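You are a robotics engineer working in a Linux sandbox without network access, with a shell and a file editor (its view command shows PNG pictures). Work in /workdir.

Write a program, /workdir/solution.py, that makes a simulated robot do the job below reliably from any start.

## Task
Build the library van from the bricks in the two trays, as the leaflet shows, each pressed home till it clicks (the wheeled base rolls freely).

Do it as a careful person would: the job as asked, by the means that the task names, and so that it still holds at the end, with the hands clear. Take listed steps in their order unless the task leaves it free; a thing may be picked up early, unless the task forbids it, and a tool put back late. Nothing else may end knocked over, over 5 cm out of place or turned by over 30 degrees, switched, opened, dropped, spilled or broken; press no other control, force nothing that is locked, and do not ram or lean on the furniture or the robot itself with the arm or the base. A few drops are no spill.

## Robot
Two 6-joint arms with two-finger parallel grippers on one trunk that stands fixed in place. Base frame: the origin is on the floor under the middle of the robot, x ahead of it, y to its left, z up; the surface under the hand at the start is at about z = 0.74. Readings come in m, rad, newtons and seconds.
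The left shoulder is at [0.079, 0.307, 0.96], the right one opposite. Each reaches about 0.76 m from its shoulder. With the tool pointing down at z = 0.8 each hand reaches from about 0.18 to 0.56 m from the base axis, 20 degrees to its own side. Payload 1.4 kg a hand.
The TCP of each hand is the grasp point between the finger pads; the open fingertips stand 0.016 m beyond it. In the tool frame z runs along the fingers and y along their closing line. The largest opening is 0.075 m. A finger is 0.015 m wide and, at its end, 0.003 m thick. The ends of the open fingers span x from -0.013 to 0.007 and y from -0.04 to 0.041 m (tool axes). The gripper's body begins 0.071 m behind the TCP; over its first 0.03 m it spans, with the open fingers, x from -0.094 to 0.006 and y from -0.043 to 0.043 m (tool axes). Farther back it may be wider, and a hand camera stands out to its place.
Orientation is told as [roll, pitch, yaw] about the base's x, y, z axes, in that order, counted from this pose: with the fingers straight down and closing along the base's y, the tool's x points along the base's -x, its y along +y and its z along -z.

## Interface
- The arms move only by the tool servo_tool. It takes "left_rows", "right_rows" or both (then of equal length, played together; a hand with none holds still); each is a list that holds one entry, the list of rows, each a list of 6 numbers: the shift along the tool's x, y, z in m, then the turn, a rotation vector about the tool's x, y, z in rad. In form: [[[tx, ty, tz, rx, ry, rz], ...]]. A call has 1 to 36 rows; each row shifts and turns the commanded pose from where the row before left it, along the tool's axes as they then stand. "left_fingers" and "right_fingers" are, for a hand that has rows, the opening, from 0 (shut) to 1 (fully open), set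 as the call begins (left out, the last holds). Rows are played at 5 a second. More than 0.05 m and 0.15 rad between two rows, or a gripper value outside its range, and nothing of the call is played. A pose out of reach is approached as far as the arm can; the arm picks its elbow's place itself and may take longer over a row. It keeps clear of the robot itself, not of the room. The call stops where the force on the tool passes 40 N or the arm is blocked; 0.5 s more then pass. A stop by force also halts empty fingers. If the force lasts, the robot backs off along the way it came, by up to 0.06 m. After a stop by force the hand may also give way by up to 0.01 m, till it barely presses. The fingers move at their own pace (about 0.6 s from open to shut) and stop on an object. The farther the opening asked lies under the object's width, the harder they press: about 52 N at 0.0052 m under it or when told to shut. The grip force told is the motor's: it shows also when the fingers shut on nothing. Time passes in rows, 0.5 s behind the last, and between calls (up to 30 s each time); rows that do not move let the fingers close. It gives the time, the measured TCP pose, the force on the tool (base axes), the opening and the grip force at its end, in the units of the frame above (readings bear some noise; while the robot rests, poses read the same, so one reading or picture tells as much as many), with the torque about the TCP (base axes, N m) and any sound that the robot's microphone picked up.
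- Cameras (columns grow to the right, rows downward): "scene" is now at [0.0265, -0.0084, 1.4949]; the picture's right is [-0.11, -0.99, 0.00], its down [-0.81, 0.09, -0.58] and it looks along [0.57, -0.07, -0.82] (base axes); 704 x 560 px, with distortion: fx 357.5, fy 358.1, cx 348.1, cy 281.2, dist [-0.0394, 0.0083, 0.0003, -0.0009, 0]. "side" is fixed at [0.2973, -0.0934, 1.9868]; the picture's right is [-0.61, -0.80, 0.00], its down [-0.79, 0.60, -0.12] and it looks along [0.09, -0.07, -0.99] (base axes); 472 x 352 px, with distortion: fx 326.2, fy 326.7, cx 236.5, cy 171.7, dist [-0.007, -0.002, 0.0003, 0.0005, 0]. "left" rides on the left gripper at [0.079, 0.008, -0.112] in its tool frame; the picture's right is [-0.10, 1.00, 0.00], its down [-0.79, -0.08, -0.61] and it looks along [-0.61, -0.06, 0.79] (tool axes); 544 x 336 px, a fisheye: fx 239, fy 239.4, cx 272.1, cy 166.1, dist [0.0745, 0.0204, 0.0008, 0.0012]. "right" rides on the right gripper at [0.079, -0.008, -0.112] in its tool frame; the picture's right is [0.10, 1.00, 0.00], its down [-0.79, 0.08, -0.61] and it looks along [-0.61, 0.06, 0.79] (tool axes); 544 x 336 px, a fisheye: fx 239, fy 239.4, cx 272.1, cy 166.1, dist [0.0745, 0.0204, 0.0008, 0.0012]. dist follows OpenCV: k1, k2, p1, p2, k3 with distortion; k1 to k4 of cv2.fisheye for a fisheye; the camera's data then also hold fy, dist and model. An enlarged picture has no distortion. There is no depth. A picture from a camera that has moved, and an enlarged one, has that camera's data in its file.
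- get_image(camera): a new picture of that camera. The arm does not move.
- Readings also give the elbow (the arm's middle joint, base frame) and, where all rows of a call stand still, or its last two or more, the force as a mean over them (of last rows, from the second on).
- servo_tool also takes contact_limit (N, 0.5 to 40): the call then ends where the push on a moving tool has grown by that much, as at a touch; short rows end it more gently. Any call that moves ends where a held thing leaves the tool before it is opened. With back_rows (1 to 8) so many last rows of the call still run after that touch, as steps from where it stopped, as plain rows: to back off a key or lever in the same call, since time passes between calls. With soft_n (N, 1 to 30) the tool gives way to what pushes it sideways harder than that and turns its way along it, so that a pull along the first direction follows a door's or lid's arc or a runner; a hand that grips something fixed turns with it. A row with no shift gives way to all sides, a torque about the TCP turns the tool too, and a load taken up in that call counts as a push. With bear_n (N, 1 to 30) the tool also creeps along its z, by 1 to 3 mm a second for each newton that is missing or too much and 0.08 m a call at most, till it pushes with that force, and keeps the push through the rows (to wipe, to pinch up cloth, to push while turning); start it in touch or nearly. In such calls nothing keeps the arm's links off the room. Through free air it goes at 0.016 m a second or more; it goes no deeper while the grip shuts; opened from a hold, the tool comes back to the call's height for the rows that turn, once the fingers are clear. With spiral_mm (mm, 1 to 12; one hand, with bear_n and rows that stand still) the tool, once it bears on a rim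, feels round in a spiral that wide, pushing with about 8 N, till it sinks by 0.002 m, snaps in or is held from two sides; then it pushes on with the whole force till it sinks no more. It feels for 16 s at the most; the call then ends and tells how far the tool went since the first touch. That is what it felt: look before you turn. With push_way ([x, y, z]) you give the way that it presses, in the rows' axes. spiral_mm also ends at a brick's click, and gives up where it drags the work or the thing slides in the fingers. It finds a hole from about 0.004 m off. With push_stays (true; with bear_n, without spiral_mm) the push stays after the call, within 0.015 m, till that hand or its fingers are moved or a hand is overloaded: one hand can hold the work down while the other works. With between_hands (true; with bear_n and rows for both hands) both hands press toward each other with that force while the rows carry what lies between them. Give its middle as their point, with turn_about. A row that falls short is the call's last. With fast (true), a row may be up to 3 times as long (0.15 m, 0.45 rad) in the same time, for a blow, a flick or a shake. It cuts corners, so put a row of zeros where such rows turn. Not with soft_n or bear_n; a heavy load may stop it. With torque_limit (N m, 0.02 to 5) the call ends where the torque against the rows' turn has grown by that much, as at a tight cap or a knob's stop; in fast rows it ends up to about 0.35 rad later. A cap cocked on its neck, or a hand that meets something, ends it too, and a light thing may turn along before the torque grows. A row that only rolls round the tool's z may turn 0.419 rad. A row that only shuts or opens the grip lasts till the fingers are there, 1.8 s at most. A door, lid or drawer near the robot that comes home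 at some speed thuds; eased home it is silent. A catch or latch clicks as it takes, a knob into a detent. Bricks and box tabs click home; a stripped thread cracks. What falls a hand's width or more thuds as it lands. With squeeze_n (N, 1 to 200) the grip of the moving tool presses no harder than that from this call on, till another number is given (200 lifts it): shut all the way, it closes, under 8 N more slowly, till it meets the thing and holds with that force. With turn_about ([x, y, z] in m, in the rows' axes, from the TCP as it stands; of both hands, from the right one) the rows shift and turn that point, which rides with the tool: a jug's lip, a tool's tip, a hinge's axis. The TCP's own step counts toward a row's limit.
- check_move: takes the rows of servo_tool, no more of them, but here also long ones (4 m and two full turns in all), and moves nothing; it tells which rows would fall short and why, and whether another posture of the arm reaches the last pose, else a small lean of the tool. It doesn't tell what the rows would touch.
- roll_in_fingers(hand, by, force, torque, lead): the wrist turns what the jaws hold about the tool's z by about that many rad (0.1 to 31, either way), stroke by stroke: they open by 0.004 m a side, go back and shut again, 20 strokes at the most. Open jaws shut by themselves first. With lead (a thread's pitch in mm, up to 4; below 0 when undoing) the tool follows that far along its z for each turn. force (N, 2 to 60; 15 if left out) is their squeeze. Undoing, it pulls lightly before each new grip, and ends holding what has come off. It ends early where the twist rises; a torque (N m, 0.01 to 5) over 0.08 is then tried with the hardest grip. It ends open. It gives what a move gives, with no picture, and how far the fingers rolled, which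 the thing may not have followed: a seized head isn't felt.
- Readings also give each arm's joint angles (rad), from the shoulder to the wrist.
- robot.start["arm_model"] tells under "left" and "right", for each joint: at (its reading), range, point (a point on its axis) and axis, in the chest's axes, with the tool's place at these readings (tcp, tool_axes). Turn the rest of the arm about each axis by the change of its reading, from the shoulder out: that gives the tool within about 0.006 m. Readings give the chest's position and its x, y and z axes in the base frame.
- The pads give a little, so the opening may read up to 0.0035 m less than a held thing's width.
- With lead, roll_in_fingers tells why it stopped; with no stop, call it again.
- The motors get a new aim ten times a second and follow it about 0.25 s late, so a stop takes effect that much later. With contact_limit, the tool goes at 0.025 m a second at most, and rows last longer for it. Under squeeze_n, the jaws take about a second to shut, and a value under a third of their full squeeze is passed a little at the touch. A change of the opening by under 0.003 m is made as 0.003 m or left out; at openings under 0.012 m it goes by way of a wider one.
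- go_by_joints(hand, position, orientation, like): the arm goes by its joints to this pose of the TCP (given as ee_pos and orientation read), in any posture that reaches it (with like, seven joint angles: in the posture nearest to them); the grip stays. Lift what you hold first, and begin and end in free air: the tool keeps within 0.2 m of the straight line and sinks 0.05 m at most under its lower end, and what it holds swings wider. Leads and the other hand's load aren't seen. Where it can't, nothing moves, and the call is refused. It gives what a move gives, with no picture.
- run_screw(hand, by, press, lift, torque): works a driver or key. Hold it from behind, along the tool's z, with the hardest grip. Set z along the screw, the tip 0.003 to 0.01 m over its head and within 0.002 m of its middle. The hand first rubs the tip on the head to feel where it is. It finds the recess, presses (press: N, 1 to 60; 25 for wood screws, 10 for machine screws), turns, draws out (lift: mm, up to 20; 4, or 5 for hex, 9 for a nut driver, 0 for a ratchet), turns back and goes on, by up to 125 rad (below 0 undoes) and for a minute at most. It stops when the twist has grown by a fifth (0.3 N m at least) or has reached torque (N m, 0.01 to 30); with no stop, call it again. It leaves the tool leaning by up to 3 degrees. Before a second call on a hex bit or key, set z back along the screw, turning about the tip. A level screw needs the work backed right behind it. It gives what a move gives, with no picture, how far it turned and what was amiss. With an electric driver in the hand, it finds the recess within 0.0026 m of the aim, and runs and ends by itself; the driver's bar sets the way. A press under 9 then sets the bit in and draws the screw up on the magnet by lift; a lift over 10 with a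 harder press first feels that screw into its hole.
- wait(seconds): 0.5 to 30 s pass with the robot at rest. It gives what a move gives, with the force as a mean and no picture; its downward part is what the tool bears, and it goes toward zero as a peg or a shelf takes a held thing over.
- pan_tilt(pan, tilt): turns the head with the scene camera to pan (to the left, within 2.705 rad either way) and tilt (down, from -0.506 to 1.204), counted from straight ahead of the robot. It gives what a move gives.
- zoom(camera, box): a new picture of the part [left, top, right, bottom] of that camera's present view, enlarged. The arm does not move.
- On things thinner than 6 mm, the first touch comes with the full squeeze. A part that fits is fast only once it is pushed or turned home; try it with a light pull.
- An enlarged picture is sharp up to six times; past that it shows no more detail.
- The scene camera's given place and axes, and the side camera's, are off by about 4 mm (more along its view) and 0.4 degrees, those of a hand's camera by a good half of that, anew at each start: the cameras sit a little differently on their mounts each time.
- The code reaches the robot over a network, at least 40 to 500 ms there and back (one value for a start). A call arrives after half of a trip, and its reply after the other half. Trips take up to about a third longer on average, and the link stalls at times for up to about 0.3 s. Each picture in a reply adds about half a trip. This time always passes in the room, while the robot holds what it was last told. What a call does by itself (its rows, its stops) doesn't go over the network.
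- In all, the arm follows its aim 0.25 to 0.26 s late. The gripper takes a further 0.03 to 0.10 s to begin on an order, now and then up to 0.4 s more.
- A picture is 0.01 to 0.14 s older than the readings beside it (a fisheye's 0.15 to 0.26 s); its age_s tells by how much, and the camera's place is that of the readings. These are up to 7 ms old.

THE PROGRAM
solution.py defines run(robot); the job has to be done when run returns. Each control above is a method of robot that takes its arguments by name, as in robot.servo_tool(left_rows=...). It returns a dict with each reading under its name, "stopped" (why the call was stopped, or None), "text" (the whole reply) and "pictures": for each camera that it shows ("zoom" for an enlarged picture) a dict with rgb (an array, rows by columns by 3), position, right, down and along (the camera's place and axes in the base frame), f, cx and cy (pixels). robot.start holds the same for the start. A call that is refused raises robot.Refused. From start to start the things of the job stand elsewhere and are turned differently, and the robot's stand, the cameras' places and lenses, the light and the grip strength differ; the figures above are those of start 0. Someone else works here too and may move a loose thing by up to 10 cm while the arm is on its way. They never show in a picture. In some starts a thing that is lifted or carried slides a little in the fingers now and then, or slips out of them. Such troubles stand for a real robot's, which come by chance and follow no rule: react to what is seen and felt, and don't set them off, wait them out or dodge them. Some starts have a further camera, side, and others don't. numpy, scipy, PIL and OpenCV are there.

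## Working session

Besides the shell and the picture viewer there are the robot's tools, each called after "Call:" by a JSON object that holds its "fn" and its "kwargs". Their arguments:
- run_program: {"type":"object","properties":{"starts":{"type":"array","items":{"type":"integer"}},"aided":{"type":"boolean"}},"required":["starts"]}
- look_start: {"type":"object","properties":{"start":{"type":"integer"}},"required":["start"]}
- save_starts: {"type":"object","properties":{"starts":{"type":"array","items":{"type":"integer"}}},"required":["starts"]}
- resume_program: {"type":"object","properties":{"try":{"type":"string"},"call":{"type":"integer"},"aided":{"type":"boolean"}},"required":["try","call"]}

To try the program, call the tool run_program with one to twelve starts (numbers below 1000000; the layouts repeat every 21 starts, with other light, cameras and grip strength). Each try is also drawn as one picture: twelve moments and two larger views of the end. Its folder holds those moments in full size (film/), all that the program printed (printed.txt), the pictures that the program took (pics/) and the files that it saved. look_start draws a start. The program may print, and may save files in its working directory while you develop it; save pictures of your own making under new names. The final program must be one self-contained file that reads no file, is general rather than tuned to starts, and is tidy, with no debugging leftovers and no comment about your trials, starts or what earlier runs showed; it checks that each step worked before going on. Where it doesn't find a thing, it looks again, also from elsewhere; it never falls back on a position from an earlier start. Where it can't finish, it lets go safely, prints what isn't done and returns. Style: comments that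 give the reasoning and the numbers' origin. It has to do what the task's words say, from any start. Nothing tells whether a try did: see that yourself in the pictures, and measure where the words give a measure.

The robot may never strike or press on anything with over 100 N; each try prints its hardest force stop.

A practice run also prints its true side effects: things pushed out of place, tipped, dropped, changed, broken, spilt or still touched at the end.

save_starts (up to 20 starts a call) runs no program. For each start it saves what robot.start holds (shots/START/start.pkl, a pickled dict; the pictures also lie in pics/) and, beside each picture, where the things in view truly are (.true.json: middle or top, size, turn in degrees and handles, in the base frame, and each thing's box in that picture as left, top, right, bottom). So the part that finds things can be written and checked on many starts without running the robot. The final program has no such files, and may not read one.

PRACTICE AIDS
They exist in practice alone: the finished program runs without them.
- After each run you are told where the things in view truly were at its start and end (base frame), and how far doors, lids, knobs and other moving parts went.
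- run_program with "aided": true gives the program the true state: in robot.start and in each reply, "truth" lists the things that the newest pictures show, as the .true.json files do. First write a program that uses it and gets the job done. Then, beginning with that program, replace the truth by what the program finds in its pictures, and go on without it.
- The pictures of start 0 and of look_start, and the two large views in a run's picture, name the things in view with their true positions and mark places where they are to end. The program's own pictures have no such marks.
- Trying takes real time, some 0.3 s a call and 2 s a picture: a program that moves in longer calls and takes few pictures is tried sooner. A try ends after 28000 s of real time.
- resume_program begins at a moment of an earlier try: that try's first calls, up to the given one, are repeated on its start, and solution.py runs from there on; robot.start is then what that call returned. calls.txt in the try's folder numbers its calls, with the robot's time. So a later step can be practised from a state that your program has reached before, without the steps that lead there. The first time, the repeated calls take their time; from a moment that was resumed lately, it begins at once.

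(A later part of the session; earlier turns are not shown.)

View /workdir/dev/m1.png

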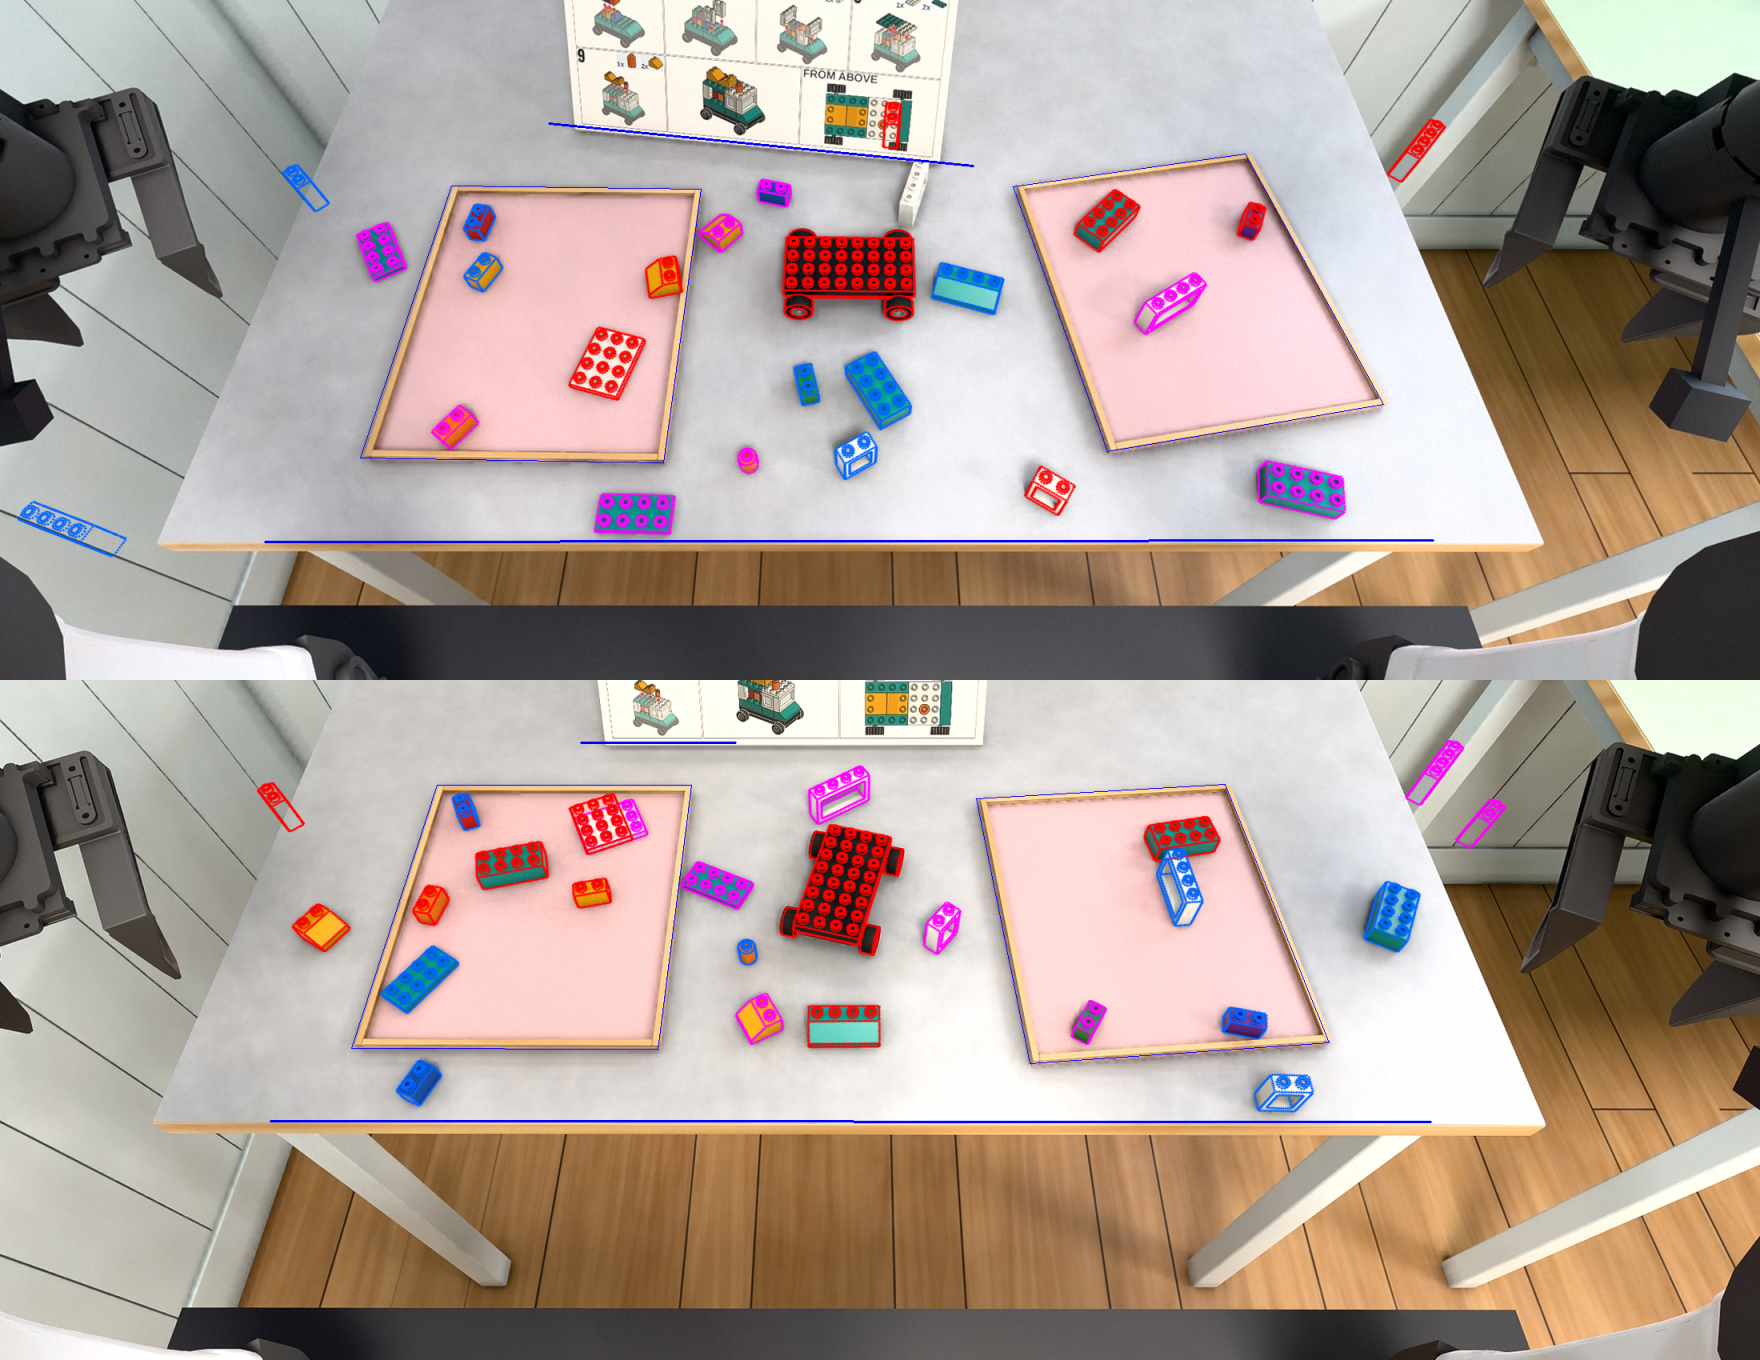

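```bash
cd /workdir && ls -la . src dev runs && wc -l src/*.py && cat src/10_math.py src/40_arm.py
```

```text
.:
total 36
drwxr-xr-x  8 agent agent 4096 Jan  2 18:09 .
drwxr-xr-x 22 root  root  4096 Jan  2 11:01 ..
drwxr-xr-x  3 agent agent 4096 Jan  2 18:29 dev
drwxr-xr-x  2 agent agent 4096 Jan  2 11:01 pics
drwxr-xr-x 13 agent agent 4096 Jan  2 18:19 runs
drwxr-xr-x 22 agent agent 4096 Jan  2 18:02 shots
-rw-r--r--  1 agent agent 2549 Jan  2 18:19 solution.py
drwxr-xr-x  2 agent agent 4096 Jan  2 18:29 src
drwxr-xr-x  3 agent agent 4096 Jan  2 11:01 start0

dev:
total 62984
drwxr-xr-x 3 agent agent     4096 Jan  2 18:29 .
drwxr-xr-x 8 agent agent     4096 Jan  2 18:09 ..
drwxr-xr-x 2 agent agent     4096 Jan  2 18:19 __pycache__
-rw-r--r-- 1 agent agent     1272 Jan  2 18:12 a2.py
-rw-r--r-- 1 agent agent     1162 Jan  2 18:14 a3.py
-rw-r--r-- 1 agent agent  1487856 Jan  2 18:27 b3.png
-rw-r--r-- 1 agent agent  1415388 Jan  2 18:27 b5.png
-rw-r--r-- 1 agent agent     3199 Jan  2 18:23 c1.pkl
-rw-r--r-- 1 agent agent     1449 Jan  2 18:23 c1.py
-rw-r--r-- 1 agent agent     1833 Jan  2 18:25 c2.py
-rw-r--r-- 1 agent agent     2211 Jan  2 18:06 e1.py
-rw-r--r-- 1 agent agent     1428 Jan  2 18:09 e2.py
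-rw-r--r-- 1 agent agent     1098 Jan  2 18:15 e3.py
-rw-r--r-- 1 agent agent     2549 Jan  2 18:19 e4.py
-rw-r--r-- 1 agent agent     1533 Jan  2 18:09 kin0.py
-rw-r--r-- 1 agent agent      168 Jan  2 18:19 lib.py
-rw-r--r-- 1 agent agent  3204849 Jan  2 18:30 m1.png
-rw-r--r-- 1 agent agent  2626177 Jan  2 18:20 m2.png
-rw-r--r-- 1 agent agent      625 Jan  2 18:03 mont.py
-rw-r--r-- 1 agent agent  7858410 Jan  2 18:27 mosaic0.pkl
-rw-r--r-- 1 agent agent  9944283 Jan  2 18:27 mosaic1.pkl
-rw-r--r-- 1 agent agent 10820955 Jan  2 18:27 mosaic3.pkl
-rw-r--r-- 1 agent agent 10705818 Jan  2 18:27 mosaic5.pkl
-rw-r--r-- 1 agent agent  6783438 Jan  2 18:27 mosaic6.pkl
-rw-r--r-- 1 agent agent  9540903 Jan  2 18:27 mosaic8.pkl
-rw-r--r-- 1 agent agent      901 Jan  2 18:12 plot.py
-rw-r--r-- 1 agent agent     2218 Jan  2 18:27 s1.py
-rw-r--r-- 1 agent agent     1822 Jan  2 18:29 s2.py
-rw-r--r-- 1 agent agent      892 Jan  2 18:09 spy.py
-rw-r--r-- 1 agent agent      527 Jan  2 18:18 t1.py
-rw-r--r-- 1 agent agent      881 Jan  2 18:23 util.py

runs:
total 52
drwxr-xr-x 13 agent agent 4096 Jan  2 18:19 .
drwxr-xr-x  8 agent agent 4096 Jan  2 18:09 ..
drwxr-xr-x  4 agent agent 4096 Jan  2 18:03 002_start0
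drwxr-xr-x  4 agent agent 4096 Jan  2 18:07 003_start0
drwxr-xr-x  4 agent agent 4096 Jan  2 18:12 004_start1
drwxr-xr-x  4 agent agent 4096 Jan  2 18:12 004_start4
drwxr-xr-x  4 agent agent 4096 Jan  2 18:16 005_start0
drwxr-xr-x  4 agent agent 4096 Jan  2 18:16 005_start1
drwxr-xr-x  4 agent agent 4096 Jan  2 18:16 005_start3
drwxr-xr-x  4 agent agent 4096 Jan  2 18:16 005_start5
drwxr-xr-x  4 agent agent 4096 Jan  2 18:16 005_start6
drwxr-xr-x  4 agent agent 4096 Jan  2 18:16 005_start8
drwxr-xr-x  4 agent agent 4096 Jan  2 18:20 006_start0

src:
total 60
drwxr-xr-x 2 agent agent  4096 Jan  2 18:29 .
drwxr-xr-x 8 agent agent  4096 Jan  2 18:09 ..
-rw-r--r-- 1 agent agent  1669 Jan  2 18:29 10_math.py
-rw-r--r-- 1 agent agent  9880 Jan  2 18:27 20_shapes.py
-rw-r--r-- 1 agent agent  9523 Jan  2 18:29 30_vision.py
-rw-r--r-- 1 agent agent 13384 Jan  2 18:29 35_survey.py
-rw-r--r-- 1 agent agent  7840 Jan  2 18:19 40_arm.py
   75 src/10_math.py
  211 src/20_shapes.py
  183 src/30_vision.py
  262 src/35_survey.py
  161 src/40_arm.py
  892 total
import copy
import itertools
import math

import cv2
import numpy as np
from scipy.spatial import ConvexHull
from scipy.spatial.transform import Rotation

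MM = 0.001
DEG = math.pi / 180


# ---------------------------------------------------------------------------
# Poses (4 x 4 matrices)
# ---------------------------------------------------------------------------

def turn(vector):
    """Rotation matrix of a rotation vector."""
    return cv2.Rodrigues(np.asarray(vector, float))[0]


def turn_vector(matrix):
    return Rotation.from_matrix(matrix).as_rotvec()


def pose(rotation=np.eye(3), position=(0, 0, 0)):
    result = np.eye(4)
    result[:3, :3] = rotation
    result[:3, 3] = position
    return result


def shift(x=0.0, y=0.0, z=0.0):
    return pose(position=(x, y, z))


def spin(x=0.0, y=0.0, z=0.0):
    return pose(turn((x, y, z)))


def flat(x, y, z, yaw):
    """Pose of something that stands level."""
    return pose(turn((0, 0, yaw)), (x, y, z))


def inverse(frame):
    return pose(frame[:3, :3].T, -frame[:3, :3].T @ frame[:3, 3])


def apply(frame, points):
    return np.asarray(points) @ frame[:3, :3].T + frame[:3, 3]


def twist_of(frame):
    """Shift and rotation vector of a pose, as six numbers."""
    return np.r_[frame[:3, 3], turn_vector(frame[:3, :3])]


def pose_of(twist):
    return pose(turn(twist[3:]), twist[:3])


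def yaw_of(frame):
    return math.atan2(frame[1, 0], frame[0, 0])


def wrap(angle):
    return (angle + math.pi) % (2 * math.pi) - math.pi


def axes_pose(axes, position):
    """Pose from three rounded axes."""
    return pose(Rotation.from_matrix(np.array(axes, float).T).as_matrix(), position)


# ---------------------------------------------------------------------------
# Arms
# ---------------------------------------------------------------------------

FINGERS_DOWN = np.diag([-1.0, 1.0, -1.0])
JOINTS = [0, 1, 3, 4, 5, 6]         # the third of the seven readings is no joint
FULL_OPENING = 0.075

# A joint stands still until its command is this far off (rad): its friction
# over its stiffness, found by moving each joint slowly to and fro. About 2 mrad
# of travel carry it from the middle of that band to the edge.
DEAD_BAND = np.array([8.0, 26.0, 14.0, 9.0, 13.5, 12.5]) * 1e-3
PRE_SLIDING = 2.5e-3


class Linkage:
    """Forward and inverse kinematics from the robot's arm model."""

    def __init__(self, start, hand):
        model = start["arm_model"][hand]
        chest = np.array(start["chest position"]).round(2)
        self.at = np.array(model["at"])[JOINTS]
        self.limits = np.array(model["range"])[JOINTS]
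        self.points = np.array(model["point"])[JOINTS] + chest
        self.axes = np.array(model["axis"])[JOINTS]
        self.axes /= np.linalg.norm(self.axes, axis=1)[:, None]
        self.tool = axes_pose(model["tool_axes"], np.array(model["tcp"]) + chest)
        # The last two axes cross in the wrist point, which lies in the plane of
        # the three parallel joints.
        self.wrist = self.points[4] + self.axes[4] * (self.axes[4] @ (self.points[5] - self.points[4]))
        self.wrist_in_tool = apply(inverse(self.tool), self.wrist)
        self.outward = np.cross(self.axes[1], (0, 0, 1))
        self.upper = self.in_plane(self.points[2] - self.points[1])
        self.fore = self.in_plane(self.points[3] - self.points[2])
        self.straight = self.at[2] - np.angle(self.fore / self.upper)

    def in_plane(self, vector):
        """A vector of the arm's plane as a complex number whose angle grows with the joints'."""
        return complex(vector[2], vector @ self.outward)

    def chain(self, joints):
        """The tool's pose, and each joint's axis and a point on it."""
        frame, axes, points = np.eye(4), [], []
        for axis, point, angle in zip(self.axes, self.points, joints - self.at):
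            axes.append(frame[:3, :3] @ axis)
            points.append(apply(frame, point))
            rotation = turn(axis * angle)
            frame = frame @ pose(rotation, point - rotation @ point)
        return frame @ self.tool, np.array(axes), np.array(points)

    def forward(self, joints):
        return self.chain(joints)[0]

    def jacobian(self, joints, point=None):
        """Speed of a point on the tool (rows 0-2) and its turn (rows 3-5) per joint."""
        tool, axes, points = self.chain(joints)
        point = tool[:3, 3] if point is None else point
        return np.vstack([np.cross(axes, point - points).T, axes.T])

    def solve(self, tool):
        """Joint angles (elbow up) for a pose, unlimited; None if it is too far."""
        origin, pitch_axis = self.points[0], self.axes[1]
        wrist = apply(tool, self.wrist_in_tool) - origin
        swing = wrap(math.atan2(wrist[1], wrist[0]) - math.atan2(self.outward[1], self.outward[0]))
        back = turn((0, 0, -swing))
        change = back @ tool[:3, :3] @ self.tool[:3, :3].T
        roll_axis = change @ self.axes[5]
        sense = np.sign(np.cross(self.axes[4], self.axes[5]) @ pitch_axis)
        side = sense * (math.asin(np.clip(roll_axis @ pitch_axis, -1, 1))
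                        - math.asin(self.axes[5] @ pitch_axis))
        sideways = turn(self.axes[4] * side)
        pitch = np.angle(self.in_plane(roll_axis) / self.in_plane(sideways @ self.axes[5]))
        pitched = turn(pitch_axis * pitch)
        rest = cv2.Rodrigues((pitched @ sideways).T @ change)[0].ravel() @ self.axes[5]
        span = self.in_plane(back @ wrist + origin + pitched @ (self.points[3] - self.wrist)
                             - self.points[1])
        upper, fore = abs(self.upper), abs(self.fore)
        cosine = (abs(span) ** 2 - upper ** 2 - fore ** 2) / (2 * upper * fore)
        if abs(cosine) > 1:
            return None
        bend = math.acos(cosine)
        shoulder = np.angle(span / (upper + fore * np.exp(1j * bend)) / self.upper)
        elbow = self.straight + bend - self.at[2]
        joints = self.at + (swing * self.axes[0][2], shoulder, elbow, pitch - shoulder - elbow, side, rest)
        joints[[3, 5]] = wrap(joints[[3, 5]])
        return joints

    def slack(self, joints):
        """Distance (rad) from the nearest end of a joint's range or from the straight elbow."""
        if joints is None:
            return -1.0
        return min((joints - self.limits[:, 0]).min(), (self.limits[:, 1] - joints).min(),
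                   (joints[2] - self.straight) / 2)


class Arm:
    """One arm, driven joint by joint with the joints' friction allowed for."""

    def __init__(self, robot, hand):
        self.robot, self.hand = robot, hand
        self.link = Linkage(robot.start, hand)
        self.read(robot.start)
        self.aim = self.joints.copy()       # the commanded joint angles
        self.bias = np.array([0, -3.0, -4.0, -3.0, 0, 0]) * 1e-3   # middle of the dead band
        self.fingers = FULL_OPENING

    def read(self, reply):
        self.reply = reply
        self.joints = np.array(reply[self.hand + "_joint angles"])[JOINTS]
        self.force = np.array(reply[self.hand + "_contact_force"])
        self.opening = reply[self.hand + "_grip_width"]

    def rows_to(self, aims):
        """Rows that lead the command through these joint angles."""
        rows, last = [], self.link.forward(self.aim)
        for aim in aims:
            tool = self.link.forward(aim)
            step = twist_of(inverse(last) @ tool)
            parts = math.ceil(max(np.linalg.norm(step[:3]) / 0.047, np.linalg.norm(step[3:]) / 0.14, 1e-6))
            for part in range(1, parts + 1):
                tool = self.link.forward(self.aim + (aim - self.aim) * part / parts)
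                rows.append([float(x) for x in twist_of(inverse(last) @ tool)])
                last = tool
            self.aim = np.array(aim)
        return rows

    def aims_for(self, path):
        """Commands that lead each joint by its dead band in the way it is going."""
        joints, aims = self.joints, []
        lead = self.aim - self.joints - self.bias
        # A joint that has stuck keeps the extra lead it has, so that repeated
        # small corrections add up until it moves.
        most = np.clip(lead, DEAD_BAND, 1.5 * DEAD_BAND)
        least = np.clip(lead, -1.5 * DEAD_BAND, -DEAD_BAND)
        for point in path:
            moved = np.abs(point - self.joints) > 4 * PRE_SLIDING
            most, least = np.where(moved, DEAD_BAND, most), np.where(moved, -DEAD_BAND, least)
            lead = np.clip(lead + (point - joints) * DEAD_BAND / PRE_SLIDING, least, most)
            joints = point
            aims.append(point + lead + self.bias)
        return aims

    def play(self, rows, fingers=None, **options):
        if fingers is not None:
            self.fingers = float(np.clip(fingers, 0, FULL_OPENING))
            options[self.hand + "_fingers"] = self.fingers / FULL_OPENING
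        for first in range(0, len(rows), 36):
            self.read(self.robot.servo_tool(**{self.hand + "_rows": [rows[first:first + 36]]}, **options))
            if self.reply["stopped"]:
                break
        return self.reply

    def follow(self, path, rest=1, **options):
        return self.play(self.rows_to(self.aims_for(path)) + [[0.0] * 6] * rest, **options)

    def swing(self, goal, **options):
        count = int(np.abs(goal - self.joints).max() / 0.1) + 3
        ease = (1 - np.cos(np.linspace(0, math.pi, count + 1)[1:])) / 2
        return self.follow([self.joints + (goal - self.joints) * t for t in ease], **options)
```

```bash
cd /workdir && cat src/20_shapes.py src/30_vision.py
```

```text
# ---------------------------------------------------------------------------
# Models of the parts. Their measures come from fitting them to close-ups.
# A part's frame lies in the middle of its underside, x along its longer side
# (on a sloped brick: down the slope).
# ---------------------------------------------------------------------------

PITCH = 16 * MM
BRICK_HEIGHT = 19.2 * MM
PLATE_HEIGHT = 6.4 * MM
DIM = dict(gap=0.2, stud_r=4.7, stud_hole=2.9, stud_h=4.27, toe=6.6, post=4.8, sill=6.0, lintel=6.0,
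           deck=32.2, deck_t=9.6, axle=49.2, axle_z=13.3, wheel_r=13.6, wheel_in=33.0, wheel_out=45.2, hub=7.7,
           round_r=7.8, keel=15.5, keel_x=60.0, keel_y=29.5, h=19.2, ph=6.4, wh=38.4)


def half_spaces(corners):
    """Rows (n, d) of the planes n.p + d <= 0 that bound the corners' hull."""
    planes = ConvexHull(corners).equations
    return planes[np.unique(planes.round(5) + 0.0, axis=0, return_index=True)[1]]


def box_corners(low, high):
    return np.array(list(itertools.product(*zip(low, high))), float)


class Solids:
    """Convex bodies, for hiding and collision tests."""

    def __init__(self, hulls=()):
        self.hulls = [np.asarray(hull) for hull in hulls]
        planes = [half_spaces(hull) for hull in self.hulls]
        count = max([len(p) for p in planes], default=1)
        self.planes = np.array([np.resize(p, (count, 4)) for p in planes]).reshape(-1, count, 4)

    def moved(self, frame):
        other = Solids()
        other.hulls = [apply(frame, hull) for hull in self.hulls]
        other.planes = self.planes @ inverse(frame)
        return other

    def __add__(self, more):
        both = Solids()
        both.hulls = self.hulls + more.hulls
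        count = max(self.planes.shape[1], more.planes.shape[1])
        both.planes = np.concatenate([p[:, np.arange(count) % p.shape[1]]
                                      for p in (self.planes, more.planes)])
        return both

    def distance(self, points):
        """A lower bound of each point's distance from the bodies; negative inside."""
        if not self.hulls:
            return np.full(len(points), np.inf)
        return (self.planes[..., :3] @ points.T + self.planes[..., 3:]).max(1).min(0)

    def hide(self, points, eye, grow=-0.15 * MM):
        """Which points cannot be seen from the eye."""
        hidden = np.zeros(len(points), bool)
        for planes in self.planes:
            at_point = planes[:, :3] @ points.T + (planes[:, 3:] - grow)
            at_eye = (planes[:, :3] @ eye + planes[:, 3] - grow)[:, None]
            crossing = at_point / (at_point - at_eye + 1e-15)
            enter = np.where(at_point > 0, np.where(at_eye > 0, 2, crossing), 0).max(0)
            leave = np.where(at_eye > 0, crossing, 1).min(0)
            hidden |= enter < leave
        return hidden


def line(start, end):
    """Points along an edge, each followed by the edge's direction; corners are left out."""
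    start, end = np.array(start, float), np.array(end, float)
    length = np.linalg.norm(end - start)
    count = max(1, int(length / (2 * MM)))
    along = (np.arange(count)[:, None] + 0.75) / (count + 0.5)
    return np.hstack([start + along * (end - start), np.tile((end - start) / length, (count, 1))])


def ring(centre, radius, axis=2, count=16):
    """The same for a circle about one of the three axes."""
    angle = (np.arange(count) + 0.5) * 2 * math.pi / count
    first, second = np.eye(3)[(axis + 1) % 3], np.eye(3)[(axis + 2) % 3]
    cos, sin = np.cos(angle)[:, None], np.sin(angle)[:, None]
    return np.hstack([centre + radius * (cos * first + sin * second), cos * second - sin * first])


def prism(profile, low, high):
    """Corners and edges of an (x, z) outline drawn out along y."""
    ends = [[(x, y, z) for x, z in profile] for y in (low, high)]
    edges = [line(a, b) for a, b in zip(*ends)]
    edges += [line(end[i - 1], end[i]) for end in ends for i in range(len(end))]
    return np.array(ends[0] + ends[1]), np.vstack(edges)


def rectangle(half, bottom, top):
    return [(-half, bottom), (half, bottom), (half, top), (-half, top)]


class Shape:
    """Something rigid: its bodies, their edges, and its cylinders (two ends and a radius)."""

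    def __init__(self, hulls, edges, studs=(), barrels=()):
        self.bare_edges = np.vstack(edges)
        self.studs = np.array(studs, float).reshape(-1, 3)
        self.barrels = list(barrels)
        self.bodies = Solids(hulls)
        radius, hole, up = DIM["stud_r"] * MM, DIM["stud_hole"] * MM, np.array([0, 0, DIM["stud_h"] * MM])
        stud = np.vstack([ring(up, radius), ring(up, hole), ring(0 * up, radius, count=12)])
        self.edges = np.vstack([self.bare_edges] + [stud + np.r_[at, 0, 0, 0] for at in self.studs])
        knob = Solids([np.vstack([ring(z, radius, count=8)[:, :3] for z in (0 * up, up)])])
        self.solids = sum((knob.moved(pose(position=at)) for at in self.studs), self.bodies)
        self.corners = np.vstack(self.solids.hulls)
        self.low, self.high = self.corners.min(0), self.corners.max(0)
        self.middle = (self.low + self.high) / 2

    def moved(self, frame):
        other = object.__new__(Shape)
        other.bare_edges, other.edges = (np.hstack([apply(frame, e[:, :3]), e[:, 3:] @ frame[:3, :3].T])
                                         for e in (self.bare_edges, self.edges))
        other.studs, other.corners = apply(frame, self.studs), apply(frame, self.corners)
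        other.barrels = [(apply(frame, a), apply(frame, b), r) for a, b, r in self.barrels]
        other.bodies, other.solids = self.bodies.moved(frame), self.solids.moved(frame)
        other.low, other.high = other.corners.min(0), other.corners.max(0)
        other.middle = (other.low + other.high) / 2
        return other

    def joined(self, other):
        """Both as one, without the studs and edges that they cover."""
        bodies = self.bodies + other.bodies
        studs = np.vstack([self.studs, other.studs])
        studs = studs[bodies.distance(studs + (0, 0, 2 * MM)) > 0]
        edges = np.vstack([self.bare_edges[other.bodies.distance(self.bare_edges[:, :3]) > 0.45 * MM],
                           other.bare_edges])
        return Shape(bodies.hulls, [edges], studs, self.barrels + other.barrels)

    def seen_from(self, eye):
        """The edge points, with the cylinders' outlines, that show from there."""
        edges = [self.edges]
        for start, end, radius in self.barrels:
            side = np.cross(end - start, eye - start)
            side *= radius / (np.linalg.norm(side) + 1e-12)
            edges += [line(start + s, end + s) for s in (side, -side)]
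        edges = np.vstack(edges)
        return edges[~self.solids.hide(edges[:, :3], eye)]


def stud_grid(columns, rows, height):
    return [((i - (columns - 1) / 2) * PITCH, (j - (rows - 1) / 2) * PITCH, height)
            for i in range(columns) for j in range(rows)]


def half_width(studs):
    return studs * PITCH / 2 - DIM["gap"] * MM


def make_brick(columns, rows, height):
    hull, edges = prism(rectangle(half_width(columns), 0, height), -half_width(rows), half_width(rows))
    return Shape([hull], [edges], stud_grid(columns, rows, height))


def make_slope(rows):
    half, height = half_width(2), DIM["h"] * MM
    profile = [(-half, 0), (half, 0), (half, DIM["toe"] * MM), (0, height), (-half, height)]
    hull, edges = prism(profile, -half_width(rows), half_width(rows))
    return Shape([hull], [edges], stud_grid(2, rows, height)[:rows])


def make_window(columns):
    half, depth, height = half_width(columns), half_width(1), DIM["wh"] * MM
    inner, sill, lintel = half - DIM["post"] * MM, DIM["sill"] * MM, height - DIM["lintel"] * MM
    bars = [box_corners((a, -depth, c), (b, depth, d)) for a, b, c, d in (
        (-half, half, 0, sill), (-half, half, lintel, height),
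        (-half, -inner, 0, height), (inner, half, 0, height))]
    edges = [prism(profile, -depth, depth)[1]
             for profile in (rectangle(half, 0, height), rectangle(inner, sill, lintel))]
    return Shape(bars, edges, stud_grid(columns, 1, height))


def make_round():
    radius, ends = DIM["round_r"] * MM, np.array([(0, 0, 0), (0, 0, DIM["h"] * MM)])
    rims = [ring(end, radius, count=24) for end in ends]
    return Shape([np.vstack([ring(end, radius, count=12)[:, :3] for end in ends])], rims,
                 ends[1:], [(ends[0], ends[1], radius)])


def make_base():
    D = {k: v * MM for k, v in DIM.items()}
    deck, edges = prism(rectangle(half_width(8), D["deck"] - D["deck_t"], D["deck"]),
                        -half_width(4), half_width(4))
    keel, keel_edges = prism(rectangle(D["keel_x"], D["keel"], D["deck"] - D["deck_t"]), -D["keel_y"], D["keel_y"])
    hulls, edges, barrels = [deck, keel], [edges, keel_edges[keel_edges[:, 2] < D["deck"] - D["deck_t"] - MM]], []
    for x, side in itertools.product((-D["axle"], D["axle"]), (-1, 1)):
        ends = np.array([(x, side * y, D["axle_z"]) for y in (D["wheel_in"], D["wheel_out"])])
        hulls.append(np.vstack([ring(end, D["wheel_r"], 1, 14)[:, :3] for end in ends]))
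        edges += [ring(end, D["wheel_r"], 1, 32) for end in ends] + [ring(ends[1], D["hub"], 1, 20)]
        barrels.append((ends[0], ends[1], D["wheel_r"]))
    return Shape(hulls, edges, stud_grid(8, 4, D["deck"]), barrels)


MAKERS = {
    "base": make_base,
    "brick 2x4": lambda: make_brick(4, 2, DIM["h"] * MM),
    "brick 1x2": lambda: make_brick(2, 1, DIM["h"] * MM),
    "plate 2x4": lambda: make_brick(4, 2, DIM["ph"] * MM),
    "plate 3x4": lambda: make_brick(4, 3, DIM["ph"] * MM),
    "slope 2x4": lambda: make_slope(4),
    "slope 2x2": lambda: make_slope(2),
    "window 1x2": lambda: make_window(2),
    "window 1x4": lambda: make_window(4),
    "round 1x1": make_round,
}
SHAPES = {name: make() for name, make in MAKERS.items()}


# ---------------------------------------------------------------------------
# Fitting a model to a picture
# ---------------------------------------------------------------------------

class Picture:
    """An enlarged (so undistorted) picture, with the camera's pose in the base frame."""

    def __init__(self, data, camera=None):
        self.rgb = np.asarray(data["rgb"])
        self.f, self.centre = data["f"], np.array([data["cx"], data["cy"]])
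        self.size = np.array(self.rgb.shape[1::-1])
        self.camera = camera_pose(data) if camera is None else camera
        self.smooth = cv2.GaussianBlur(self.rgb.astype(np.float32), (0, 0), 1.0)
        self.slopes = [cv2.Sobel(self.smooth, cv2.CV_32F, 1 - axis, axis, scale=1 / 8) for axis in (0, 1)]
        # What counts as a faint edge: well above the grain, and less where it is dark.
        grain = np.median(np.abs(self.slopes[0][::3, ::3]))
        light = cv2.blur(self.smooth.mean(2), (7, 7))
        self.faint = (1.0 + 4 * grain) * (0.35 + light / 220)
        self.fields = {}

    @property
    def eye(self):
        return self.camera[:3, 3]

    def cut_out(self, cut):
        """The part [rows, columns] as a picture of its own."""
        other = copy.copy(self)
        other.rgb, other.smooth, other.faint = self.rgb[cut], self.smooth[cut], self.faint[cut]
        other.slopes, other.fields = [slope[cut] for slope in self.slopes], {}
        other.centre = self.centre - (cut[1].start, cut[0].start)
        other.size = np.array(other.rgb.shape[1::-1])
        return other

    def project(self, points):
        """Pixels and depths of base-frame points."""
        local = apply(inverse(self.camera), points)
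        depth = np.maximum(local[..., 2:], 1e-3)
        return self.f * local[..., :2] / depth + self.centre, depth[..., 0]

    def on_level(self, pixels, height):
        """Where the rays of these pixels meet a level plane."""
        pixels = np.asarray(pixels, float)
        rays = np.concatenate([(pixels - self.centre) / self.f, np.ones_like(pixels[..., :1])], -1)
        rays = rays @ self.camera[:3, :3].T
        return self.eye + rays * (height - self.eye[2]) / rays[..., 2:]

    def holds(self, pixels, margin=2):
        return ((pixels > margin) & (pixels < self.size - 1 - margin)).all(-1)

    def scale_at(self, point):
        """Pixels per metre there."""
        return self.f / self.project(point)[1]

    def sample(self, image, pixels):
        pixels = np.asarray(pixels, np.float32)
        grid = pixels.reshape(len(pixels), -1, 2)
        found = cv2.remap(image, grid, None, cv2.INTER_LINEAR, borderMode=cv2.BORDER_REPLICATE)
        return found.reshape(pixels.shape[:-1] + image.shape[2:])

    def edges_across(self, pixels, normals, reach):
        """Offsets and weights (0 to 1) of all edges that cross each short search line."""
        steps = np.arange(-reach - 1, reach + 2)
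        spots = pixels[:, None] + steps[:, None] * normals[:, None]
        gx, gy = (self.sample(slope, spots) for slope in self.slopes)
        nx, ny = normals[:, 0, None, None], normals[:, 1, None, None]
        across = np.sqrt(((gx * nx + gy * ny) ** 2).mean(2))
        along = np.sqrt(((gx * ny - gy * nx) ** 2).mean(2))
        before, here, after = across[:, :-2], across[:, 1:-1], across[:, 2:]
        peak = (here > before) & (here >= after)
        offsets = steps[1:-1] + np.where(peak, 0.5 * (before - after) / (before - 2 * here + after - 1e-9), 0)
        faint = self.sample(self.faint, spots[:, 1:-1])
        clear = np.maximum(here - 1.5 * along[:, 1:-1], 0) ** 2
        return offsets, peak * clear / (here ** 2 + faint ** 2)

    def direction_field(self, shrink):
        """Edge direction (doubled angle) times certainty, at a coarser scale."""
        if shrink not in self.fields:
            small = cv2.resize(self.smooth, None, fx=1 / shrink, fy=1 / shrink, interpolation=cv2.INTER_AREA)
            faint = cv2.resize(self.faint, small.shape[1::-1], interpolation=cv2.INTER_AREA)
            gx, gy = (cv2.Sobel(small, cv2.CV_32F, 1 - axis, axis, scale=1 / 8) for axis in (0, 1))
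            xx, yy, xy = (gx * gx).mean(2), (gy * gy).mean(2), (gx * gy).mean(2)
            norm = xx + yy + (faint * (1 + 0.5 * shrink)) ** 2
            self.fields[shrink] = np.dstack([(xx - yy) / norm, 2 * xy / norm])
        return self.fields[shrink]


def camera_pose(data):
    return axes_pose([data[axis] for axis in ("right", "down", "along")], data["position"])


def visible_edges(picture, shape, frame, screens=None):
    """The model's edge points that neither it nor the screens (base frame) hide."""
    edges = shape.seen_from(apply(inverse(frame), picture.eye))
    if screens is not None:
        edges = edges[~screens.hide(apply(frame, edges[:, :3]), picture.eye, grow=0.7 * MM)]
    return edges


def trace(picture, edges, frame):
    """Pixels of edge points and the edges' normals in the picture."""
    pixels = picture.project(apply(frame, edges[:, :3]))[0]
    tangents = picture.project(apply(frame, edges[:, :3] + 1e-4 * edges[:, 3:]))[0] - pixels
    tangents /= np.linalg.norm(tangents, axis=1)[:, None] + 1e-12
    return pixels, tangents[:, ::-1] * (1, -1)


def search(picture, shape, guesses, reach, screens=None, cell=0.9 * MM):
    """Slide each guess over the picture; give (score, pose) of its best match, best first.

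    A match scores the agreement of the edges' directions, which averages to
    nothing over clutter. The pose is moved in its own x-y plane.
    """
    scale = picture.scale_at(apply(guesses[0], shape.middle))
    shrink = max(1, round(scale * cell))
    span = int(reach * scale / shrink) + 1
    field = cv2.copyMakeBorder(picture.direction_field(shrink), *[2 * span] * 4, cv2.BORDER_CONSTANT)
    windows = np.lib.stride_tricks.sliding_window_view(field, (2 * span + 1, 2 * span + 1), (0, 1))
    matches = []
    for guess in guesses:
        edges = visible_edges(picture, shape, guess, screens)
        edges = edges[np.linspace(0, len(edges) - 1, min(len(edges), 400)).astype(int)]
        pixels, normals = trace(picture, edges, guess)
        cells = np.rint((pixels + 0.5) / shrink - 0.5).astype(int) + span
        inside = ((cells >= 0) & (cells < windows.shape[1::-1])).all(1)
        if inside.sum() < 12:
            continue
        nx, ny = normals[inside].T
        wanted = np.stack([nx * nx - ny * ny, 2 * nx * ny], 1).astype(np.float32)
        scores = np.tensordot(wanted, windows[cells[inside, 1], cells[inside, 0]], 2) / len(edges)
        row, column = np.unravel_index(scores.argmax(), scores.shape)
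        middle = apply(guess, shape.middle)
        pixel = picture.project(middle)[0] + (np.array([column, row]) - span) * shrink
        ray = picture.camera[:3, :3] @ np.r_[(pixel - picture.centre) / picture.f, 1]
        spot = picture.eye + ray * ((middle - picture.eye) @ guess[:3, 2]) / (ray @ guess[:3, 2])
        matches.append((float(scores.max()), pose(position=spot - middle) @ guess))
    return sorted(matches, key=lambda match: -match[0])


class Fit:
    """A fitted pose, the share of the model's edges found there, and the pose's covariance."""

    def __init__(self, frame, score=0.0, count=0, covariance=np.eye(6)):
        self.frame, self.score, self.count, self.covariance = frame, score, count, covariance


def refine(picture, shape, guess, spread, reach=2 * MM, screens=None, prior=None):
    """Pull the model's edges onto the picture's.

    spread: how far the pose may be from the prior (default: the guess), as three
    shifts and three turns in the model's axes. Every edge near a model point
    pulls on it, inside a window that narrows step by step.
    """
    frame, prior = guess, guess if prior is None else prior
    stiffness = np.diag(1 / np.asarray(spread, float) ** 2)
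    widest = max(2.0, reach * picture.scale_at(apply(guess, shape.middle)))
    for stage, window in enumerate((widest, max(2.0, widest / 2), 2.0)):
        if stage != 1:
            edges = visible_edges(picture, shape, frame, screens)
        pixels, normals = trace(picture, edges, frame)
        inside = picture.holds(pixels)
        if inside.sum() < 12:
            return Fit(guess)
        points, pixels, normals = edges[inside, :3], pixels[inside], normals[inside]
        offsets, weights = picture.edges_across(pixels, normals, int(window) + 2)
        # How each point moves along its normal when the pose changes.
        local = inverse(picture.camera) @ frame
        x, y, z = apply(local, points).T
        nx, ny = normals.T
        pull = np.stack([nx, ny, -(nx * x + ny * y) / z], 1) * (picture.f / z)[:, None] @ local[:3, :3]
        rates = np.hstack([pull, np.cross(points, pull)])
        away, change = twist_of(inverse(prior) @ frame), np.zeros(6)
        for width in np.geomspace(window / 2, max(0.8, window / 5), 7):
            near = weights * np.exp(-0.5 * ((offsets - (rates @ change)[:, None]) / width) ** 2)
            total = near.sum(1)
            targets = (near * offsets).sum(1) / (total + 1e-9)
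            # Neighbouring points err alike, so each counts as thrice as vague as the window.
            trust = total / (total + 0.3) / (3 * width) ** 2
            normal = rates.T @ (rates * trust[:, None]) + stiffness
            change = np.linalg.solve(normal, rates.T @ (trust * targets) - stiffness @ away)
        frame = frame @ pose_of(change)
    return Fit(frame, float(near.max(1).mean()), len(points), np.linalg.inv(normal))
```

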